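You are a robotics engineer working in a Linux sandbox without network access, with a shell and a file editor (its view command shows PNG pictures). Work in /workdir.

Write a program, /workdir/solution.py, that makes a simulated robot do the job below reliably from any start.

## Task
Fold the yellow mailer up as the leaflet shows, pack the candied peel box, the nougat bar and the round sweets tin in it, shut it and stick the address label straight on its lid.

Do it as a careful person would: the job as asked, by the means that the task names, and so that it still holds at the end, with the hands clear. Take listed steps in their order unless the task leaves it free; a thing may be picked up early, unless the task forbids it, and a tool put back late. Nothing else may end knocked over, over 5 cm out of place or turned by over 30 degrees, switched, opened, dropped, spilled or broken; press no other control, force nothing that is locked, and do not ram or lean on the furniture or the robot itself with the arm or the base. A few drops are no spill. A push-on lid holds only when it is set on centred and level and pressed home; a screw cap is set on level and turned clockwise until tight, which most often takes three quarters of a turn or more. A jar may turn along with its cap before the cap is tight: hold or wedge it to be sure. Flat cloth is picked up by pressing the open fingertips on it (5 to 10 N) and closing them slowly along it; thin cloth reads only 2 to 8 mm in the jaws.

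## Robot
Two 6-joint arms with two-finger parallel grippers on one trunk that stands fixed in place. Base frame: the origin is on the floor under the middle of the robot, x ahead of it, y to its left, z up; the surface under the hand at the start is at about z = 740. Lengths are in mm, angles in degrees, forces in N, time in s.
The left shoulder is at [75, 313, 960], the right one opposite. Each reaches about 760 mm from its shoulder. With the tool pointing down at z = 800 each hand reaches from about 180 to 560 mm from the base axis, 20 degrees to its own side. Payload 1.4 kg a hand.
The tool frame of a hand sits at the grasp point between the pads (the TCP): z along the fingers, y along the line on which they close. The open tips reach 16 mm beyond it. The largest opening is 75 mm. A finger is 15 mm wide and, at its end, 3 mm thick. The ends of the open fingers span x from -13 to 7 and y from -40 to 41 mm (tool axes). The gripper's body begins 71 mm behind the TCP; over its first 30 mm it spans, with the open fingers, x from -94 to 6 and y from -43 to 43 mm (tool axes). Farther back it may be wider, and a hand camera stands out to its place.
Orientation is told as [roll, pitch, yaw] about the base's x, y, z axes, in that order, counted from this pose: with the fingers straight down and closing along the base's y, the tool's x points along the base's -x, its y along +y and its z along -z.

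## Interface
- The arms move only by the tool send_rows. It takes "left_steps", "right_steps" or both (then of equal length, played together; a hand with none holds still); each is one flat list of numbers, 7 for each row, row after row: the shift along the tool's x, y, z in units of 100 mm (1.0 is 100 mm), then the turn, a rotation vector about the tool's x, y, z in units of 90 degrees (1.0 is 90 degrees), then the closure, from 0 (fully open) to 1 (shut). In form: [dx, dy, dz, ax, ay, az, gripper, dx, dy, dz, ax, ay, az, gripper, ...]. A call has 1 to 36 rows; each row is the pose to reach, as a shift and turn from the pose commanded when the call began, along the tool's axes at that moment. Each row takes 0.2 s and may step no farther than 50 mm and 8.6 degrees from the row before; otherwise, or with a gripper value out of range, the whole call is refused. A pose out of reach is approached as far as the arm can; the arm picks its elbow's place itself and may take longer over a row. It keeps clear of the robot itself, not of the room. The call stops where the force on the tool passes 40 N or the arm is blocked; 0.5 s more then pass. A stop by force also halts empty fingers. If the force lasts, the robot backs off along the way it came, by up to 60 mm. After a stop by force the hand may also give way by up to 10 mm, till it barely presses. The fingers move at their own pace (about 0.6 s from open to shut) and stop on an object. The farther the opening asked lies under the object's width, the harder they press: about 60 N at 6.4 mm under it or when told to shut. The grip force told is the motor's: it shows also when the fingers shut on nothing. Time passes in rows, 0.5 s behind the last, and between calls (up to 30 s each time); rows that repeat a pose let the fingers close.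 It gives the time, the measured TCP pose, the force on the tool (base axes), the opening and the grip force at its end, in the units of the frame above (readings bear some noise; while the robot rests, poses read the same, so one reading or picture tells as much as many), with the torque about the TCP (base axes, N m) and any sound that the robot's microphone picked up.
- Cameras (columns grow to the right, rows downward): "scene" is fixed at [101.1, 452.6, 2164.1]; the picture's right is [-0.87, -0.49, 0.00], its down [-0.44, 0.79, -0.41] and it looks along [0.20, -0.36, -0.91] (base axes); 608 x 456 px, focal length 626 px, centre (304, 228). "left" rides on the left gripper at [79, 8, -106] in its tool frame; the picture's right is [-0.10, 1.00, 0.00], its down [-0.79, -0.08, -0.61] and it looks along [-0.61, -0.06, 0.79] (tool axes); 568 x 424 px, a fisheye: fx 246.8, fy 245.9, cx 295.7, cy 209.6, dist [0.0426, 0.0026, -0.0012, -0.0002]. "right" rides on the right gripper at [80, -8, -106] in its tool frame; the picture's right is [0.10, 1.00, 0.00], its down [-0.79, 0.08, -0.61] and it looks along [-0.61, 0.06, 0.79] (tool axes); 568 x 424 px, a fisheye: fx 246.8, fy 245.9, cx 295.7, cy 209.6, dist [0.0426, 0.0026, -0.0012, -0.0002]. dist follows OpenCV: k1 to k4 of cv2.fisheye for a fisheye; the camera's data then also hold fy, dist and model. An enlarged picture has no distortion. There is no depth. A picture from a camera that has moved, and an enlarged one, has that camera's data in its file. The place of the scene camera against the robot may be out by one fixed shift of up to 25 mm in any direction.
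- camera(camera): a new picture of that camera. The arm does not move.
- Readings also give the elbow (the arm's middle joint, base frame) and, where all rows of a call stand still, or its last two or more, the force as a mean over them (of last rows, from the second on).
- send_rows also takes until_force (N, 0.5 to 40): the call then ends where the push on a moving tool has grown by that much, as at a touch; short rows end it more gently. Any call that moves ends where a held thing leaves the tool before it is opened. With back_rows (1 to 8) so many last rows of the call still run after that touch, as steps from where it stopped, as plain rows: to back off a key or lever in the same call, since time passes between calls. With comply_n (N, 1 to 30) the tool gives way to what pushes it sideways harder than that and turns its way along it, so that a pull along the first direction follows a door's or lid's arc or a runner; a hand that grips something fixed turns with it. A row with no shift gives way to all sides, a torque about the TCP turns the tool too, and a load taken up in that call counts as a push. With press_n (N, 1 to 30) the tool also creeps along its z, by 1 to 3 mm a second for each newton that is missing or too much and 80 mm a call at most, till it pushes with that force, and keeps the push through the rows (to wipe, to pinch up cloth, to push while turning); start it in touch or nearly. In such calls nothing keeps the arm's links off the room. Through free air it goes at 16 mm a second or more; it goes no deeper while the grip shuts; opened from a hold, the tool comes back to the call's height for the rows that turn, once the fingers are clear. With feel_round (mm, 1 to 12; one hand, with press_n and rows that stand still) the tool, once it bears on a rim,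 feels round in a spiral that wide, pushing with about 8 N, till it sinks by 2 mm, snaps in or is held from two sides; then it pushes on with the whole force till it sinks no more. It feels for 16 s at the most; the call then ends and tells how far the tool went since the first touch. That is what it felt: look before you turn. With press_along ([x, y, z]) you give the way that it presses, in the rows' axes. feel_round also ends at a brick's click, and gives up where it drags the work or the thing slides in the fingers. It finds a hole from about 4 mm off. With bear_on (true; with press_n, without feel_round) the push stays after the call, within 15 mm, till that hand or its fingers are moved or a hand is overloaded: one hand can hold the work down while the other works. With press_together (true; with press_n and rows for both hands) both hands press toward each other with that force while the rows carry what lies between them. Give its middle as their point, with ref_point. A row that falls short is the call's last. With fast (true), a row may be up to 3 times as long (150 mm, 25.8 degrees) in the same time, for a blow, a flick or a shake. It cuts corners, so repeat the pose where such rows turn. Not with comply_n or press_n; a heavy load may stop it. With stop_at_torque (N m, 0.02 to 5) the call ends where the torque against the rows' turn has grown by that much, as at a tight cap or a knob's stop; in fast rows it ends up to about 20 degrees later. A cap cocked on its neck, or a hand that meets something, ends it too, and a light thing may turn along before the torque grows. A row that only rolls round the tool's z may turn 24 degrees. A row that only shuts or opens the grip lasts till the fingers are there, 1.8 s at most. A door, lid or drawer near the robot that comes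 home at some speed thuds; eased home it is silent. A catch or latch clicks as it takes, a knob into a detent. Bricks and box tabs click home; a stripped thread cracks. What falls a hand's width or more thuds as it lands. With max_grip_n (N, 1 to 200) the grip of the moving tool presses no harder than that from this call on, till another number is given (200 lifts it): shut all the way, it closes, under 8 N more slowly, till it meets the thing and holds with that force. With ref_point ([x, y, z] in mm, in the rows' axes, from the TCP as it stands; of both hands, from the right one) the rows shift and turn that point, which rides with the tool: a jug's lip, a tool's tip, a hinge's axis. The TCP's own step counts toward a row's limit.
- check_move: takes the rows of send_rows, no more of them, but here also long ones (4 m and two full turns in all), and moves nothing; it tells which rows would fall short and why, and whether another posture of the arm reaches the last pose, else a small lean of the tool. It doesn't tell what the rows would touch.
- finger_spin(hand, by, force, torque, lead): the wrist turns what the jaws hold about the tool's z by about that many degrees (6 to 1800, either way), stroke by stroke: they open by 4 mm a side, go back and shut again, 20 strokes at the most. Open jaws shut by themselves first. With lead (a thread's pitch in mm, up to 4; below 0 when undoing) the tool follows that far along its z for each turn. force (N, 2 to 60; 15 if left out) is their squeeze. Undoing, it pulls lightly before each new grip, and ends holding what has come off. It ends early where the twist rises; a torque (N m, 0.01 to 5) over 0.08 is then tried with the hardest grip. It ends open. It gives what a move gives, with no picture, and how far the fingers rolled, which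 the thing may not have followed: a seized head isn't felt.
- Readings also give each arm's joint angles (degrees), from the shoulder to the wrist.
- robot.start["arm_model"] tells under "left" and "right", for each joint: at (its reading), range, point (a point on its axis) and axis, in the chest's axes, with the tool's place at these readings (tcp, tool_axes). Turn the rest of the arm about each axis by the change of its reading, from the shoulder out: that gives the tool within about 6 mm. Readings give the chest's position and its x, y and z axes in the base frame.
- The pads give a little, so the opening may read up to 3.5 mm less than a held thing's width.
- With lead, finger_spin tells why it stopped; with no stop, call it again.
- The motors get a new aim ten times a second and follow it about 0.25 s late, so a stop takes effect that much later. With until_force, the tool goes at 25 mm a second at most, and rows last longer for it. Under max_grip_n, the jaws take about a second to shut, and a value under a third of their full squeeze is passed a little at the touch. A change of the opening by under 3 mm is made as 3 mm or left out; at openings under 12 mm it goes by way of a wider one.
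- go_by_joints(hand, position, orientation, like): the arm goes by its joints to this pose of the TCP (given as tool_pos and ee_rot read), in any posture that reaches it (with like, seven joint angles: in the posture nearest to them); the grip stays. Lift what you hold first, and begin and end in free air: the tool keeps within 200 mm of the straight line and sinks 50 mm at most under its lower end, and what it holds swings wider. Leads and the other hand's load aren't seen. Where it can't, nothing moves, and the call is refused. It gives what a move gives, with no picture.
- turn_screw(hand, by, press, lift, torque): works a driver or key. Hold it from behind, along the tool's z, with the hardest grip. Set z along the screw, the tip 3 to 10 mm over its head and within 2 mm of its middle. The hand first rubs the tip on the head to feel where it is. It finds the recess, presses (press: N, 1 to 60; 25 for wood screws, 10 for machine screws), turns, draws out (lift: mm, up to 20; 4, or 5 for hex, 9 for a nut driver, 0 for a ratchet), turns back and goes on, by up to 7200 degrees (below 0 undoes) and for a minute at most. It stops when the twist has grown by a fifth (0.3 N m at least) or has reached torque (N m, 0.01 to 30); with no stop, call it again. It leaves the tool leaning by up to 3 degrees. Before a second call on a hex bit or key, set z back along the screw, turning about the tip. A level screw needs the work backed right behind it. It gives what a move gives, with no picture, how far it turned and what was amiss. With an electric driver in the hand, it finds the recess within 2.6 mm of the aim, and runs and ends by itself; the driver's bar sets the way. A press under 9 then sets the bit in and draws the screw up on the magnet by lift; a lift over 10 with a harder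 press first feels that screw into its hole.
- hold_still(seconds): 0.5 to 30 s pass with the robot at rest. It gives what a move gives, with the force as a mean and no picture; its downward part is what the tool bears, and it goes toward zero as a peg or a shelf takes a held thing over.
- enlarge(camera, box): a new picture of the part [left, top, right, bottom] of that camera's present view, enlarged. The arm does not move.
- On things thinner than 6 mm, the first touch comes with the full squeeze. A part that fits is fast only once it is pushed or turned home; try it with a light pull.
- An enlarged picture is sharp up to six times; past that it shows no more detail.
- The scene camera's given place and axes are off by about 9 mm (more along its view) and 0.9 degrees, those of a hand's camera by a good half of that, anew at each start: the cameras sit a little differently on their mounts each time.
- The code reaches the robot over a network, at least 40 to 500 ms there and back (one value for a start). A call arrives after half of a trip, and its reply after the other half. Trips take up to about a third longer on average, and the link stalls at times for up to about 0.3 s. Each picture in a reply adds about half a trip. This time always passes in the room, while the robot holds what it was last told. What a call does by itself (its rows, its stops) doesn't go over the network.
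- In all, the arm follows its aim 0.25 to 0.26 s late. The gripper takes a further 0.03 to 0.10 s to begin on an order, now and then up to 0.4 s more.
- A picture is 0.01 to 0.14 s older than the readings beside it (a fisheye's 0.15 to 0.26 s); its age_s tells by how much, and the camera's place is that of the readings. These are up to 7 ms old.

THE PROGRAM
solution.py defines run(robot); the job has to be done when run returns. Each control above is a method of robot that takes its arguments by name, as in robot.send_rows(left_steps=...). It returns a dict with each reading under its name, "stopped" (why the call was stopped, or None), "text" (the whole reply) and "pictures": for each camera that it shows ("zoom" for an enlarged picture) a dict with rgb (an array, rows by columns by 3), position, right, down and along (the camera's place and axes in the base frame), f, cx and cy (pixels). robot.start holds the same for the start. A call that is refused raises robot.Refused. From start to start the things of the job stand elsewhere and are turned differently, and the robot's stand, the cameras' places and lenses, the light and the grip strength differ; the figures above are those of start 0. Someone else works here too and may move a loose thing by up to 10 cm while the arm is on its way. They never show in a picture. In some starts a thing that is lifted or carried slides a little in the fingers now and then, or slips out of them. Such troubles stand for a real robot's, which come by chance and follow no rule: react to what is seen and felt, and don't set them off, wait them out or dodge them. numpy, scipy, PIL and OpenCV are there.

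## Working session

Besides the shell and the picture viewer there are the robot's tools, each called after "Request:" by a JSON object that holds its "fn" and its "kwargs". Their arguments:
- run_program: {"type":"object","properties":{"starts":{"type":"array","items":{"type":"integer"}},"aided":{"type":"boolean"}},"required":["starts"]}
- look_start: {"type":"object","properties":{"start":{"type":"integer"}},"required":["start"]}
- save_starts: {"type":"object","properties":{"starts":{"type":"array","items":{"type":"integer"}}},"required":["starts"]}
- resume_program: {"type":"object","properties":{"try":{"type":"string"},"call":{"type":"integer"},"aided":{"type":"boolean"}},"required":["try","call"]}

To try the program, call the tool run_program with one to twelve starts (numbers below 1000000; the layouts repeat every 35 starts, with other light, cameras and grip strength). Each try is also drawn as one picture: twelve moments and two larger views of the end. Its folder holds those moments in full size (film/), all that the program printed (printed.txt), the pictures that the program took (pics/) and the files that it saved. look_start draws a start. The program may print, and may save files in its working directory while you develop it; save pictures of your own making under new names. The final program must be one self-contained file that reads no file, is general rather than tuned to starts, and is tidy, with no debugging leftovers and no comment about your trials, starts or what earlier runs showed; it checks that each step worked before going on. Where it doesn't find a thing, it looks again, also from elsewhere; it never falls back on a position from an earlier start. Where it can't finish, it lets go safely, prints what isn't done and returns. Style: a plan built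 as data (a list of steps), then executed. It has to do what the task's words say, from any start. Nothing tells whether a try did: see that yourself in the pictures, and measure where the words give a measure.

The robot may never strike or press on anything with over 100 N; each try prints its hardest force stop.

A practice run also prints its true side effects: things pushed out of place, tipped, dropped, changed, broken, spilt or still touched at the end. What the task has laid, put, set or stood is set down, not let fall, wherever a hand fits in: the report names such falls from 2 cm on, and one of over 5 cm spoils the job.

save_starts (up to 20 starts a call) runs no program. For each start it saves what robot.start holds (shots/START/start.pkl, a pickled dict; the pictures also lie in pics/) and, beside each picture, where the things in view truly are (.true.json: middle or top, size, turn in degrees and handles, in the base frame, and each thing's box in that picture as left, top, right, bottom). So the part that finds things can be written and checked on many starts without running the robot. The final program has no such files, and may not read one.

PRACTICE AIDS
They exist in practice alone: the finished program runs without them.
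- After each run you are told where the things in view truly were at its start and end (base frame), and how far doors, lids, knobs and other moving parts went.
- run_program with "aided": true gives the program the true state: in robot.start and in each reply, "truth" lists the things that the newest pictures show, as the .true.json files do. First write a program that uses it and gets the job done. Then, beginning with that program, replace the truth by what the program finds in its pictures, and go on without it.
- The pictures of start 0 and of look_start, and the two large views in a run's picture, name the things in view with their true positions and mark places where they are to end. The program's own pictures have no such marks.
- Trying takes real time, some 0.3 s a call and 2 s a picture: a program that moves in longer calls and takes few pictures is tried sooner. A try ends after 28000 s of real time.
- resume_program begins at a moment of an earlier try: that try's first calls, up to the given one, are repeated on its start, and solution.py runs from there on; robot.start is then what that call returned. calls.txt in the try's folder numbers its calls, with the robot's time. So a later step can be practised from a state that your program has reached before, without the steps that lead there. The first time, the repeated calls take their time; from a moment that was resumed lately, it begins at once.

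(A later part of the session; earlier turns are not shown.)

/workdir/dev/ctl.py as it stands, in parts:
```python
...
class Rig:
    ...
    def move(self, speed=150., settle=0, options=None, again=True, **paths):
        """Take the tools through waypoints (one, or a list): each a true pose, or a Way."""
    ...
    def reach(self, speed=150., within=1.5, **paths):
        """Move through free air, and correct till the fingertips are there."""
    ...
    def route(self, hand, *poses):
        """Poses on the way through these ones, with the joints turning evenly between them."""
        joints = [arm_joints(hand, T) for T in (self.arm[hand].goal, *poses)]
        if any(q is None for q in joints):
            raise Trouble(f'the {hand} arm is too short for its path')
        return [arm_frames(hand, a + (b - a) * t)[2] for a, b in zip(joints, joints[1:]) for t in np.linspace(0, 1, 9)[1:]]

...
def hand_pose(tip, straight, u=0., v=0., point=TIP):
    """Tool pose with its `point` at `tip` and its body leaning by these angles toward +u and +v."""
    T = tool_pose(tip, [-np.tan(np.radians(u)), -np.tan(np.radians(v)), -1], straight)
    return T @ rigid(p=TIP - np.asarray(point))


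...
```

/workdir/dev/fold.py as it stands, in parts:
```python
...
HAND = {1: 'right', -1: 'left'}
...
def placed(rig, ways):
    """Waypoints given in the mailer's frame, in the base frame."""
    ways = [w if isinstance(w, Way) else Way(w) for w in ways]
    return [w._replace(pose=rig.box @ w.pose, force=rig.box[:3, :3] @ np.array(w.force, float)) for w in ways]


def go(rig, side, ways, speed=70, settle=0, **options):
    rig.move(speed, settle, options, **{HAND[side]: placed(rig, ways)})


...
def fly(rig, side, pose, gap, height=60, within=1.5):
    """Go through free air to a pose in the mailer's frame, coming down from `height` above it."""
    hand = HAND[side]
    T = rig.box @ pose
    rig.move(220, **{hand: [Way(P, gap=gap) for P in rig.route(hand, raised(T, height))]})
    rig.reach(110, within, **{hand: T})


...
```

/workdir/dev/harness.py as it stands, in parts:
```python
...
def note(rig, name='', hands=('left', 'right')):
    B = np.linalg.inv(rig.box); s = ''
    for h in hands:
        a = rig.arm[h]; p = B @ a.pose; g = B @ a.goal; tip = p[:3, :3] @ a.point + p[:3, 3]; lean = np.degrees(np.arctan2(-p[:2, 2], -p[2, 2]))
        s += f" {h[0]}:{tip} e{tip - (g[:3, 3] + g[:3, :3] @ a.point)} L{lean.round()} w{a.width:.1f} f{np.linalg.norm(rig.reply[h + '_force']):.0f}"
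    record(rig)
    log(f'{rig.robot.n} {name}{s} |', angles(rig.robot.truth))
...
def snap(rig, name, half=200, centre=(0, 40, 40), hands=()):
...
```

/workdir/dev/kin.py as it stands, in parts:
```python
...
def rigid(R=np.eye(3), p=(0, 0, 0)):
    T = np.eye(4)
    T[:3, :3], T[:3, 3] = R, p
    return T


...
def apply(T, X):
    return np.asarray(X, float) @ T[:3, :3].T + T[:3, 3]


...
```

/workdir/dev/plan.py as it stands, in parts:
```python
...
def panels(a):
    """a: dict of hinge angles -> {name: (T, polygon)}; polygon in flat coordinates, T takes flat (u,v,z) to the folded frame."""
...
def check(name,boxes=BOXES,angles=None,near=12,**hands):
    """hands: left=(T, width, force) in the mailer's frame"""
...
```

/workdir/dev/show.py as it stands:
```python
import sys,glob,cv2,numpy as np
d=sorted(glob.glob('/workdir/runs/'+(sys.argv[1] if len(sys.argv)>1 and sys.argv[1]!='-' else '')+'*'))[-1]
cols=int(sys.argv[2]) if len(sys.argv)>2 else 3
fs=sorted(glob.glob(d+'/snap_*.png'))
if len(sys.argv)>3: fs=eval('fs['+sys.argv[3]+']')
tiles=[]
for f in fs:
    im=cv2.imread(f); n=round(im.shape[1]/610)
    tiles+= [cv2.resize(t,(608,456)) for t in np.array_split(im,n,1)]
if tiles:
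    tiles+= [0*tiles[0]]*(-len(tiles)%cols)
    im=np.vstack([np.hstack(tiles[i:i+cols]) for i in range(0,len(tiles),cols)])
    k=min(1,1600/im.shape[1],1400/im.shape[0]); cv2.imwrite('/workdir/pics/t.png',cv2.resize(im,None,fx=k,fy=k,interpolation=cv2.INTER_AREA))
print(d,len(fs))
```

Request:
{"fn": "resume_program", "kwargs": {"try": "007_start14", "call": 35, "aided": true}}

```text
start 14: the program ran to its end; ended at 249 s after 76 calls; force stops 0; side effects: none; picture: runs/030_start14/film.png
truly, at the start (base frame, mm): yellow mailer middle [435.0, -54.0, 741.0], turned -87.0 degrees; candied peel box middle [536.0, 330.0, 757.0], turned -19.0 degrees; yellow mailer inside top [439.0, -54.0, 743.0], turned -87.0 degrees; nougat bar middle [556.0, 408.0, 757.0], turned -12.0 degrees; round sweets tin middle [516.0, 253.0, 757.0], turned -15.0 degrees; address label middle [438.0, -421.0, 815.0], turned -90.0 degrees; yellow mailer right front ear middle [352.0, -168.0, 741.0], turned to -0.0 degrees (shut 90.0, open 0.0); yellow mailer front wall middle [345.0, -59.0, 741.0], turned to 0.0 degrees (shut 90.0, open 0.0); yellow mailer right outer wall middle [442.0, -179.0, 741.0], turned to -0.0 degrees (shut 90.0, open 0.0); yellow mailer right wall top middle [444.0, -219.0, 741.0], turned to 0.0 degrees (shut 90.0, open 0.0); yellow mailer left front ear middle [340.0, 50.0, 741.0], turned to -0.0 degrees (shut 90.0, open 0.0); yellow mailer right inner wall middle [446.0, -258.0, 741.0], turned to 0.0 degrees (shut 90.0, open 0.0); yellow mailer right back ear middle [530.0, -158.0, 741.0], turned to 0.0 degrees (shut 90.0, open 0.0); yellow mailer back wall middle [525.0, -49.0, 741.0], turned to -0.0 degrees (shut 90.0, open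 0.0); yellow mailer left outer wall middle [428.0, 70.0, 741.0], turned to -0.0 degrees (shut 90.0, open 0.0); yellow mailer left wall top middle [426.0, 110.0, 741.0], turned to 0.0 degrees (shut 90.0, open 0.0)
truly, at the end (base frame, mm): yellow mailer middle [379.0, -57.0, 742.0], turned -87.0 degrees; candied peel box middle [536.0, 330.0, 757.0], turned -19.0 degrees; yellow mailer inside top [383.0, -57.0, 743.0], turned -87.0 degrees; nougat bar middle [556.0, 408.0, 757.0], turned -12.0 degrees; round sweets tin middle [516.0, 253.0, 757.0], turned -15.0 degrees; address label middle [438.0, -421.0, 815.0], turned -90.0 degrees; label feeder middle [481.0, -421.0, 777.0], turned -90.0 degrees; yellow mailer right inner wall middle [389.0, -259.0, 754.0], turned to 19.1 degrees (shut 90.0, open 0.0); yellow mailer right wall top middle [387.0, -222.0, 742.0], turned to 0.8 degrees (shut 90.0, open 0.0); yellow mailer right front ear middle [296.0, -170.0, 750.0], turned to 1.4 degrees (shut 90.0, open 0.0); yellow mailer right outer wall middle [385.0, -182.0, 741.0], turned to -0.0 degrees (shut 90.0, open 0.0); order board middle [536.0, 330.0, 744.0], turned -15.0 degrees; yellow mailer right lid wing middle [474.0, -157.0, 861.0], turned to 0.3 degrees (shut 90.0, open 0.0); yellow mailer left inner wall middle [368.0, 145.0, 752.0], turned to 15.6 degrees (shut 90.0, open 0.0); yellow mailer right back ear middle [449.0, -163.0, 775.0], turned to -1.1 degrees (shut 90.0, open 0.0)
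truly, parts that move: yellow mailer right front ear turns from 90 (shut) to 0 (open) degrees: -0 at the start, -0 to 2.7 on the way, 1.4 at the end; yellow mailer front wall turns from 90 (shut) to 0 (open) degrees: 0 at the start, 0 to 41.3 on the way, 13.4 at the end; yellow mailer right outer wall turns from 90 (shut) to 0 (open) degrees: -0 at the start, -3.1 to 4 on the way, -0 at the end; yellow mailer right wall top turns from 90 (shut) to 0 (open) degrees: 0 at the start, -6.6 to 0.8 on the way, 0.8 at the end; yellow mailer left front ear turns from 90 (shut) to 0 (open) degrees: -0 at the start, -0 to 0.4 on the way, 0.4 at the end; yellow mailer right inner wall turns from 90 (shut) to 0 (open) degrees: 0 at the start, 0 to 55.7 on the way, 19.1 at the end; yellow mailer right back ear turns from 90 (shut) to 0 (open) degrees: 0 at the start, -6.8 to 1.3 on the way, -1.1 at the end; yellow mailer back wall turns from 90 (shut) to 0 (open) degrees: -0 at the start, -2.1 to 140.1 on the way, 72.6 at the end
```

```bash
cd /workdir; cat $(ls -d runs/* | tail -1)/log.txt; python3 dev/show.py - 3
```

```text
split (np.float32(0.48985285), np.float64(0.12258555133079849), np.float64(36.4))
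41 pressed l:[-150.6  -64.1    1. ] e[-7.1 -6.6  1. ] L[1. 1.] w0.0 f8 r:[147.7  65.    1.7] e[4.2 7.5 1.7] L[-0. -1.] w0.0 f7 | box=[435.0, -54.0, 741.0],-87.0,t0
42 shifted l:[-135.4  -40.5    2.2] e[ 8.1 17.   2.2] L[-2. -3.] w0.0 f5 r:[142.6  81.4   2.4] e[-0.9 23.9  2.4] L[ 1. -5.] w0.0 f8 | box=[367.0, -47.0, 742.0],-88.0,t0 rbe=0.2
45 SEE shifted (233, 273) 0.1s x=350.3 y=-48.9 yaw=-91.2 | box=[357.0, -47.0, 742.0],-91.0,t0 rbe=0.2
==  call 45 t=97.1 box=[357.0, -47.0, 742.0],-91.0,t0 rbe=0.2
48 down l:[-191.6   -1.4    2.4] e[ 0.1 -1.4  0.5] L[-2.  0.] w74.5 f15 | box=[357.0, -47.0, 742.0],-91.0,t0
49 shut l:[-167.4   -1.     5. ] e[ 1.1 -1.   2.3] L[-3.  0.] w65.5 f12 | box=[357.0, -45.0, 742.0],-91.0,t0 lI=0.3 lT=-0.2
50 top 45 l:[-170.4   -3.     5.4] e[-1.9 -3.   2.7] L[45.  2.] w65.1 f19 | box=[357.0, -45.0, 742.0],-91.0,t0 lI=46 lT=0.2
54 SEE lI (241, 279) 0.1s x=359.0 y=-73.3 yaw=-89.0 lI=11.2 | box=[366.0, -71.0, 742.0],-88.0,t0 lI=15 rO=0.2 rbe=0.2
59 down r:[191.6  -2.1   3.3] e[-0.1 -2.1  1.4] L[2. 1.] w74.9 f15 | box=[366.0, -71.0, 742.0],-88.0,t0 rW=0.3 rbe=0.2
60 shut r:[167.   -2.    4.3] e[-1.5 -2.   1.6] L[2. 1.] w69.0 f21 | box=[366.0, -73.0, 742.0],-88.0,t0 rI=0.2 rW=0.3 rbe=0.2
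61 top 55 r:[170.3  -4.    5.2] e[ 1.8 -4.   2.5] L[-55.   2.] w66.7 f20 | box=[366.0, -73.0, 742.0],-88.0,t0 rI=56 rT=0.2 rW=0.3 rbe=0.2
   !62 send_rows stopped in row 1 (right hand): the held thing left the tool; the commanded pose is now the measured one []
65 SEE rI (235, 282) 0.1s x=360.5 y=-62.4 yaw=-89.2 rI=24.3 | box=[368.0, -60.0, 742.0],-89.0,t0 lI=15 rI=19 rT=-1.4 rbe=0.2
69 down r:[ 44.2 -81.    4.4] e[-0.8 -1.8  2.5] L[ 0. -2.] w74.9 f18 | box=[368.0, -60.0, 742.0],-89.0,t0 lO=0.2 lT=-1.3 rI=19 rT=-1.4 rbe=0.2
70 shut r:[ 44.  -52.1   6. ] e[-1.   3.9  3.3] L[-0. -3.] w65.5 f22 | box=[367.0, -60.0, 742.0],-89.0,t0 lT=-1.3 rI=19 rT=-1.4 rbe=0.2
71 top 40 r:[ 47.6 -57.2   7.2] e[ 2.6 -1.2  4.5] L[-1. 40.] w65.5 f21 | F=41 box=[367.0, -60.0, 741.0],-89.0,t0 lT=-1.3 rI=19 rT=-1.4 rbe=0.2
75 SEE F (223, 287) 0.1s x=371.9 y=-59.8 yaw=-87.7 F=14.3 | box=[379.0, -57.0, 742.0],-87.0,t0 lI=16 rI=19 rO=0.4 rT=-1.3 rbe=0.2 rfe=0.2
81 down l:[-106.1   77.     3.9] e[1.9 1.8 2. ] L[-0.  2.] w74.9 f21 | F=13 box=[379.0, -57.0, 742.0],-87.0,t0 lI=16 lT=0.5 lW=0.3 lfe=0.4 tuck flap=0.3
82 shut l:[-105.5   50.6    6.7] e[ 2.5 -1.4  4. ] L[-1.  2.] w69.0 f23 | F=13 box=[379.0, -57.0, 742.0],-87.0,t0 lI=16 lT=0.5 lW=0.3 lfe=0.4 tuck flap=0.3
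83 top 55 l:[-104.8   53.4    2.4] e[ 3.2  1.4 -0.3] L[ -1. -55.] w65.1 f29 | B=53 F=13 box=[379.0, -57.0, 742.0],-87.0,t0 lI=16 lT=0.5 lW=0.3 lbe=8.3 lfe=0.4 tuck flap=0.3
87 SEE B (250, 306) 0.1s x=372.4 y=-59.8 yaw=-87.9 B=15.6 base=16.2 | F=13 box=[381.0, -57.0, 757.0],-87.0,t16 lI=16 lT=0.5 rI=19 rO=0.3 rT=-1.3 rbe=0.2 rfe=0.2
==  call 87 t=201.4 F=13 box=[381.0, -57.0, 757.0],-87.0,t16 lI=16 lT=0.5 rI=19 rO=0.3 rT=-1.3 rbe=0.2 rfe=0.2
90 held l:[-492.4 -128.4  216.4] e[ 3.6 -3.9 -3.6] L[-0. -0.] w74.9 f1 r:[151.6  -1.1   6. ] e[-3.4 -1.1  3. ] L[29.  1.] w0.0 f26 | B=17 F=13 box=[379.0, -57.0, 741.0],-87.0,t0 lid=-0.8 rI=19 rT=0.5 rW=0.3 rbe=0.2 rfe=0.2
96 under l:[-60.6 250.    9.6] e[-0.6 -1.   1.6] L[-37. -23.] w0.0 f7 | B=16 box=[379.0, -57.0, 742.0],-87.0,t0 lW=0.3 lbe=-0.3 lid=-0.8 rI=19 rT=0.5 rbe=0.2 rfe=0.2 tuck flap=0.3
97 B20 l:[-55.6 244.3   6.5] e[ -8.6  -3.9 -18.7] L[-38. -24.] w0.0 f6 r:[151.4  -1.2   5.9] e[-3.6 -1.2  2.9] L[29.  1.] w0.0 f28 | B=17 box=[379.0, -57.0, 743.0],-87.0,t1 lW=-0.3 lbe=-0.3 lid=-0.8 rI=19 rO=0.9 rT=0.5 rbe=0.2 rfe=0.2 tuck flap=0.3
98 B35 l:[-45.3 230.2  57.7] e[ -7.3   5.6 -12.6] L[-45. -29.] w0.0 f6 r:[151.3  -1.2   5.9] e[-3.7 -1.2  2.9] L[29.  1.] w0.0 f27 | B=29 box=[379.0, -57.0, 747.0],-87.0,t4 lW=-1.0 lbe=-0.3 lid=1.7 rI=19 rO=3.7 rT=0.5 rbe=1.3 rfe=2.5 tuck flap=0.3
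99 B50 l:[-41.8 196.7  98. ] e[-3.8  6.5 -9.1] L[-48. -20.] w0.0 f3 r:[151.3  -1.2   5.9] e[-3.7 -1.2  2.9] L[29.  1.] w0.0 f28 | B=42 box=[379.0, -57.0, 748.0],-87.0,t4 lW=-0.6 lbe=-0.3 lid=4.6 rI=19 rO=4.0 rT=0.5 rbe=0.5 rfe=2.7 tuck flap=0.3
100 B50 l:[-41.8 196.7  98. ] e[-3.8  6.5 -9.1] L[-48. -20.] w0.0 f3 r:[151.3  -1.2   5.9] e[-3.7 -1.2  2.9] L[29.  1.] w0.0 f28 | B=42 box=[379.0, -57.0, 748.0],-87.0,t4 lW=-0.6 lbe=-0.3 lid=4.7 rI=19 rO=3.9 rT=0.5 rbe=0.5 rfe=2.7 tuck flap=0.3
101 B70 l:[-42.4 134.5 133.4] e[-4.4  8.2 -7.1] L[-49.  -7.] w0.0 f6 r:[151.3  -1.2   5.9] e[-3.7 -1.2  2.9] L[29.  1.] w0.0 f28 | B=62 box=[379.0, -57.0, 745.0],-87.0,t2 lW=-0.6 lbe=-0.3 lid=8.3 rI=19 rO=2.2 rT=0.8 rbe=-0.8 rfe=1.4 tuck flap=0.3
102 B90 l:[-42.1  66.1 141.6] e[-4.1  5.1 -5.8] L[-50.  -1.] w0.0 f5 r:[151.1  -1.2   5.9] e[-3.9 -1.2  2.9] L[29.  1.] w0.0 f29 | B=84 box=[379.0, -57.0, 742.0],-87.0,t0 lW=0.4 lbe=-0.3 lid=7.6 rI=19 rO=0.3 rT=0.8 rbe=-0.8 rfe=1.4 tuck flap=0.3
103 B90 l:[-42.1  66.1 141.6] e[-4.1  5.1 -5.8] L[-50.  -1.] w0.0 f5 r:[151.1  -1.2   5.9] e[-3.9 -1.2  2.9] L[29.  1.] w0.0 f29 | B=84 box=[379.0, -57.0, 742.0],-87.0,t0 lW=0.4 lbe=-0.3 lid=7.4 rI=19 rO=0.3 rT=0.8 rbe=-0.8 rfe=1.4 tuck flap=0.3
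104 B110 l:[-36.9  18.3 125.2] e[ 1.1  3.3 -2.5] L[-48.  -1.] w0.0 f5 r:[151.1  -1.2   5.9] e[-3.9 -1.2  2.9] L[29.  1.] w0.0 f29 | B=107 box=[379.0, -57.0, 741.0],-87.0,t0 lW=0.4 lid=5.8 rI=19 rT=0.8 rW=0.3 rbe=-0.8 rfe=1.4 tuck flap=0.3
105 B130 l:[-38.1 -16.6  95.2] e[-0.1  0.6 -0.5] L[-43.  -0.] w0.0 f4 r:[151.1  -1.2   5.9] e[-3.9 -1.2  2.9] L[29.  1.] w0.0 f28 | B=128 box=[379.0, -57.0, 741.0],-87.0,t0 lW=0.4 lid=5.3 rI=19 rT=0.8 rW=0.3 rbe=-0.8 rfe=1.4 tuck flap=0.3
106 B158 l:[-28.7 -37.8  68.7] e[ 9.3 15.3 17.5] L[-40.  -3.] w0.0 f6 r:[151.1  -1.2   5.9] e[-3.9 -1.2  2.9] L[29.  1.] w0.0 f28 | B=140 F=13 box=[379.0, -57.0, 741.0],-87.0,t0 lW=0.4 lid=14 rI=19 rT=0.8 rW=0.3 rbe=-5.6 tuck flap=0.3
107 B158 l:[-28.7 -37.8  68.7] e[ 9.3 15.3 17.5] L[-40.  -3.] w0.0 f6 r:[151.1  -1.2   5.9] e[-3.9 -1.2  2.9] L[29.  1.] w0.0 f28 | B=140 F=13 box=[379.0, -57.0, 741.0],-87.0,t0 lW=0.4 lid=14 rI=19 rT=0.8 rW=0.3 rbe=-6.8 tuck flap=0.3
108 off l:[-175.1  103.2  168.1] e[-0.1  3.2 -1.9] L[-50.  -1.] w0.0 f4 r:[151.1  -1.2   5.9] e[-3.9 -1.2  2.9] L[29.  1.] w0.0 f28 | B=73 F=13 box=[379.0, -57.0, 741.0],-87.0,t0 lW=0.5 lbe=-1.1 rI=19 rT=0.8 rW=0.3 rbe=-1.1 rfe=1.4
111 SEE B (211, 278) 0.1s x=371.7 y=-59.8 yaw=-87.8 B=72.8 lid=0.1 | box=[379.0, -57.0, 742.0],-87.0,t0 lI=16 rI=19 rT=0.8 rW=0.3 rbe=-1.1 rfe=1.4
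==  call 111 t=248.4 box=[379.0, -57.0, 742.0],-87.0,t0 lI=16 rI=19 rT=0.8 rW=0.3 rbe=-1.1 rfe=1.4
/workdir/runs/030_start14 6
```

View /workdir/pics/t.png

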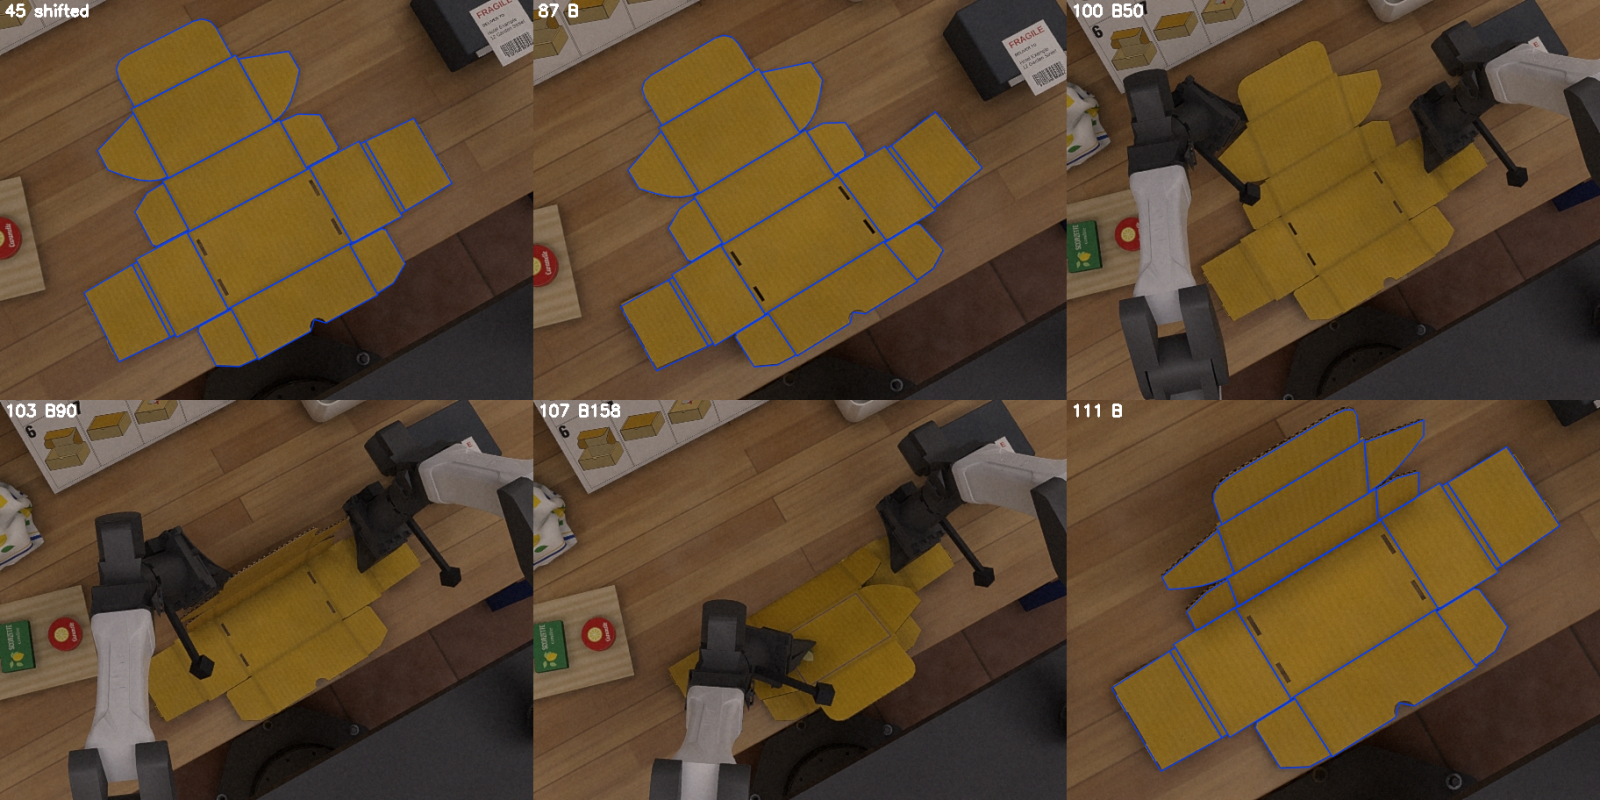

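```bash
cd /workdir
cat > /tmp/c1.py <<'E'
import sys; sys.path.insert(0,'/workdir/dev')
from plan import *
from fold import *
BX=[(400,-80),(400,30),(400,135)]
W={'B':78,'F':80,'lI':17,'rI':17}
H=(hand_pose([45,-8,1],[1,0,0],35,-5,[6,0,16]),44,(0,0,-22))
def ear(end,phi,wall=80,r=36,h=18):
    n='fe' if end<0 else 'be'; P=panels({**W,'l'+n:phi})['l'+n][0]
    return apply(P,[-84.9-r,end*(54+h),-3]), {**W,'l'+n:phi}
for end in (-1,1):
  for phi in (0,30,60,90,120,140,160):
    p,a=ear(end,phi)
    az=np.interp(phi,[30,90,140],[0,-25,-42]) if end>0 else np.interp(phi,[0,90],[-5,-18])
    if end>0: off=np.array([0,6*np.cos(np.radians(min(phi,90)))-8*(phi>90),0])
    else: off=np.array([0,-8*np.cos(np.radians(phi)),0])
    check(f'ear{end} {phi} {p+off}',BX,a,left=(aim(p+off,-1,50,az),0),right=H)
E
python3 /tmp/c1.py | sed 's/q3[lr]=[-0-9@]* //g; s/deckr=[0-9@]* //; s/mr=[0-9@]* //'
```

```text
ear-1 0 [-120.9  -69.6   18.4]: arms=149@0 cmd=151@0 deckl=59@0 ml=28@0 | l low=17,23 lfe:-1(10) | r low=-1,23 F:1(-60) rfe:0(-60)
ear-1 30 [-118.3  -50.2   21.7]: arms=144@2 cmd=148@0 deckl=69@0 ml=29@0 | l low=20,26 lfe:-1(7) | r low=-1,23 F:1(-60) rfe:0(-60)
ear-1 60 [-106.8  -32.6   24.2]: arms=132@0 cmd=135@0 deckl=78@0 ml=29@1 | l low=23,29 lfe:2(16) | r low=-1,23 F:1(-60) rfe:0(-60)
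ear-1 90 [-89.4 -21.7  25.5]: arms=115@0 cmd=118@0 deckl=82@0 ml=27@1 | l low=24,30 lfe:-0(16) | r low=-1,23 F:1(-60) rfe:0(-60)
ear-1 120 [-70.8 -20.2  25. ]: arms=97@0 cmd=100@0 deckl=84@0 ml=28@1 | l low=23,29 lfe:-0(16) | r low=-1,23 F:1(-60) rfe:0(-60)
ear-1 140 [-60.2 -24.8  23.8]: arms=87@2 cmd=89@0 deckl=79@0 ml=27@1 | l low=22,28 lfe:2(16) | r low=-1,23 F:1(-60) rfe:0(-60)
ear-1 160 [-52.6 -33.3  22.1]: arms=79@2 cmd=83@0 deckl=71@0 ml=24@1 | l low=20,26 F:8(-23) lfe:4(16) | r low=-1,23 F:1(-60) rfe:0(-60)
ear1 0 [-120.9   68.1   18.2]: arms=156@0 cmd=171@0 deckl=206@0 ml=27@2 | l low=16,22 lbe:-1(-8) | r low=-1,23 F:1(-60) rfe:0(-60)
ear1 30 [-118.3   49.1   22. ]: arms=149@2 cmd=160@0 deckl=187@0 ml=31@2 | l low=20,26 lbe:1(16) | r low=-1,23 F:1(-60) rfe:0(-60)
ear1 60 [-106.8   32.4   25.1]: arms=134@0 cmd=142@0 deckl=145@0 ml=38@2 | l low=23,29 lbe:-1(16) | r low=-1,23 F:1(-60) rfe:0(-60)
ear1 90 [-89.4  22.5  26.6]: arms=115@0 cmd=122@0 deckl=116@0 ml=33@1 | l low=25,31 lbe:-1(16) lW:11(-60) | r low=-1,23 F:1(-60) rfe:0(-60)
ear1 120 [-70.8  17.   26.1]: arms=95@2 cmd=102@0 deckl=100@0 ml=23@1 | l low=24,30 lbe:5(16) lW:12(-60) | r low=-1,23 F:1(-60) rfe:0(-60)
ear1 140 [-60.2  23.7  24.6]: arms=74@2 cmd=93@0 deckl=103@0 ml=21@1 | l low=23,29 lfe:10(-88) lbe:7(16) lW:11(-60) | r low=-1,23 F:1(-60) rfe:0(-60)
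ear1 160 [-52.6  33.6  22.5]: arms=62@0 cmd=86@0 deckl=113@0 ml=23@2 | l low=21,27 lbe:7(16) lW:1(-60) | r low=-1,23 F:1(-60) rfe:0(-60)
```

```bash
cd /workdir; cat >> dev/fold.py <<'E'


def push_away(rig, x):
    """Push the blank away from the robot by the raised ends of its side walls."""
    at = lambda side, v, z: hand_pose([side * 224, v, z], [side, 0, 0])
    far = x - rig.box[0, 3]
    for hand in HANDS:
        rig.arm[hand].point = TIP
    rig.move(220, **{hand: [Way(P, gap=0) for P in rig.route(hand, rig.box @ at(side, -64, 90))] for side, hand in HAND.items()})
    rig.reach(110, 1.5, **{hand: rig.box @ at(side, -64, 7) for side, hand in HAND.items()})
    rig.move(50, 2, **{hand: placed(rig, [at(side, far - 53, 7)]) for side, hand in HAND.items()})
    rig.move(120, **{hand: placed(rig, [at(side, far - 62, 12), at(side, far - 66, 110)]) for side, hand in HAND.items()})
    rig.mailer.state['x'] = x
    rig.box = rig.mailer.pose


EAR_PATH = {-1: [(121, -80, 18, -5), (121, -64, 18, -5), (118, -50, 21, -9), (107, -33, 24, -14), (90, -22, 25, -18), (71, -20, 25, -18), (60, -27, 24, -18), (53, -39, 22, -18)],
            1: [(121, 80, 18, 0), (121, 64, 18, 0), (118, 49, 22, 0), (107, 32, 25, -12), (90, 22, 26, -25), (71, 22, 26, -35), (60, 30, 25, -42), (53, 41, 23, -42)]}


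def fold_ear(rig, side, end):
    """Sweep an ear round with the shut fingers, far enough for it to stay square to its wall."""
    arm = rig.arm[HAND[side]]
    arm.point = TIP
    poses = [aim([side * u, v, z], side, 50, turn) for u, v, z, turn in EAR_PATH[end]]
    ways = [Way(B, 1.5 * (B - A)[:3, 3] * [1, 1, 0] / np.linalg.norm((B - A)[:3, 3])) for A, B in zip(poses, poses[1:])]
    outside = rigid(p=[side * 35, 0, 28]) @ poses[0]
    fly(rig, side, outside, 0, 60, 4)
    rig.reach(90, 2.5, **{arm.hand: rig.box @ poses[0]})
    for k in (0, 2, 4):
        go(rig, side, ways[k:k + 2], 70, 1); note(rig, f'ear {k}', [arm.hand])
    go(rig, side, ways[6:], 60, 4); note(rig, 'ear top', [arm.hand])
    go(rig, side, poses[:3:-1] + [aim([side * 125, end * 5, 50], side, 50, -15), aim([side * 175, 0, 85], side, 50, -5)], 110); note(rig, 'ear off', [arm.hand])


ROLL_PATH = [(247, 7, 20, 0), (235, 7, 20, 0), (225, 24, 28, 0), (201, 53, 40, 0), (169, 91, 45, 0), (122, 116, 45, 30), (80, 120, 45, 50), (58, 112, 42, 56), (44, 95, 35, 60),
             (40, 74, 25, 60), (44, 52, 13, 52), (56, 36, 5, 38), (70, 29, 0, 23)]


def roll_way(side, u, z, lean, gap):
    return Way(hand_pose([side * u, -3, z], [0, -1, 0], side * lean, -20, [0, side * gap / 2, 16]), gap=gap)


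def roll_side(rig, side):
    """Raise a side wall, roll its inner wall over the ears and pinch the tabs into their slots."""
    arm = rig.arm[HAND[side]]
    arm.point = TIP
    ways = [roll_way(side, *p) for p in ROLL_PATH]
    fly(rig, side, ways[0].pose, 0, 70, 1.5)
    for k in range(1, len(ways)):
        d = np.subtract(ROLL_PATH[k], ROLL_PATH[k - 1])[:2]
        go(rig, side, [ways[k]._replace(force=1.2 * np.array([side * d[0], 0, d[1]]) / np.linalg.norm(d))], 60, 1); note(rig, f'{ROLL_PATH[k]}', [arm.hand])
        if k in (6, 9, 12): snap(rig, f'roll {k}', 220, hands=[arm.hand])
    go(rig, side, [roll_way(side, 84.9, 27, 0, 0)], 40, 5, max_grip_n=40); snap(rig, 'shut', 220, hands=[arm.hand])
E
cat > /tmp/c1.py <<'E'
import sys; sys.path.insert(0,'/workdir/dev')
from plan import *
from fold import *
BX=[(400,-80),(400,30),(400,135)]
W={'B':78,'F':80,'lI':17,'rI':17,'lfe':88,'lbe':88}
H=(hand_pose([50,0,1],[1,0,0],35,0,[6,0,16]),36,(0,0,-22))
A=[(0,0,16),(0,0,16),(10,0,16),(25,0,16),(45,0,16),(70,0,16),(90,0,16),(90,15,28),(90,30,40),(90,45,55),(90,60,70),(90,75,78),(90,85,85)]
for p,a in zip(ROLL_PATH,A):
    w=roll_way(-1,*p); check(f'{p}',BX,{**W,'lO':a[0],'lT':a[1],'lI':a[2]},near=9,left=(w.pose,w.gap),right=H)
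E
python3 /tmp/c1.py | sed 's/q3[lr]=[-0-9@]* //g; s/deckr=[0-9@]* //; s/mr=[0-9@]* //'
```

```text
(247, 7, 20, 0): arms=239@1 cmd=263@0 deckl=93@0 ml=31@0 | l low=4,22 | r low=1,26
(235, 7, 20, 0): arms=227@1 cmd=251@0 deckl=93@0 ml=31@1 | l low=4,22 lI:-1(4) | r low=1,26
(225, 24, 28, 0): arms=227@0 cmd=254@0 deckl=95@0 ml=31@0 | l low=21,37 lI:-1(-5) | r low=1,26
(201, 53, 40, 0): arms=213@0 cmd=229@0 deckl=99@0 ml=32@0 | l low=50,63 lI:-1(-14) | r low=1,26
(169, 91, 45, 0): arms=175@0 cmd=201@0 deckl=101@0 ml=35@0 | l low=88,99 lI:1(16) | r low=1,26
(122, 116, 45, 30): arms=127@0 cmd=164@0 deckl=103@0 ml=37@1 | l low=92,107 lI:-1(16) | r low=1,26
(80, 120, 45, 50): arms=85@0 cmd=127@0 deckl=103@0 ml=35@1 | l low=82,98 lI:-1(16) | r low=1,26
(58, 112, 42, 56): arms=63@1 cmd=103@0 deckl=101@0 ml=35@1 | l low=72,91 lO:9(16) lT:9(16) lI:-1(16) | r low=1,26
(44, 95, 35, 60): arms=52@0 cmd=84@0 deckl=97@0 ml=35@2 | l low=58,79 lfe:6(16) lO:2(16) lI:-1(16) | r low=1,26
(40, 74, 25, 60): arms=51@1 cmd=72@0 deckl=94@0 ml=33@2 | l low=46,71 lfe:6(16) lO:4(16) lI:-1(16) | r low=1,26
(44, 52, 13, 52): arms=41@0 cmd=72@0 deckl=91@0 ml=32@2 | l low=38,64 lfe:6(16) lO:4(16) lI:2(16) | r low=1,26
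(56, 36, 5, 38): arms=42@1 cmd=79@0 deckl=91@0 ml=33@2 | l low=30,57 lfe:6(16) lbe:8(1) lO:4(16) lT:8(-23) lI:2(16) | r low=1,26
(70, 29, 0, 23): arms=45@0 cmd=80@0 deckl=91@0 ml=33@2 | l low=27,52 lfe:5(-2) lbe:5(-5) lO:3(13) lT:3(-26) lI:1(16) | r low=1,26
```

```bash
cd /workdir; ls; wc -l dev/*.py; cat solution.py
```

```text
dev
pics
runs
shots
solution.py
start0
   25 dev/base.py
  343 dev/ctl.py
  211 dev/fold.py
   41 dev/geo.py
   84 dev/harness.py
   87 dev/kin.py
  154 dev/mailer.py
   77 dev/plan.py
   14 dev/show.py
    9 dev/stats.py
  154 dev/vis.py
 1199 total
import sys; sys.path.insert(0,'/workdir/dev')
from fold import *
from harness import *
def run(robot):
    rig=start(robot,Rig,('007',35))
    try:
        attach(rig); st=rig.mailer.state
        shift(rig,340,-45,-90,{1:1,-1:-1}); park(rig,1,-1); seen(rig,'shifted'); save(rig)
        peel(rig,[-1],(168.5,0),(1,0),(0,-1),8,16); st.update(lI=18); seen(rig,'lI',lI=15,pic=False)
        peel(rig,[1],(168.5,0),(1,0),(0,-1),8,16); st.update(rI=18); seen(rig,'rI',rI=15,pic=False)
        peel(rig,[1,-1],(45,-56),(0,-1),(1,0),11,18); st.update(F=15); seen(rig,'F',F=15,pic=False)
        peel(rig,[1,-1],(108,52),(0,1),(1,0),15,24); st.update(B=15,base=7); seen(rig,'B',B=12,base=10); save(rig)
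        hold_flap(rig,1); st.update(base=0); note(rig,'held')
        fold_back_wall(rig,-1,158); leave(rig,1); park(rig,1,-1); st.update(B=80); seen(rig,'B',B=25,lid=10); save(rig)
    except Exception:
        log(traceback.format_exc())
```

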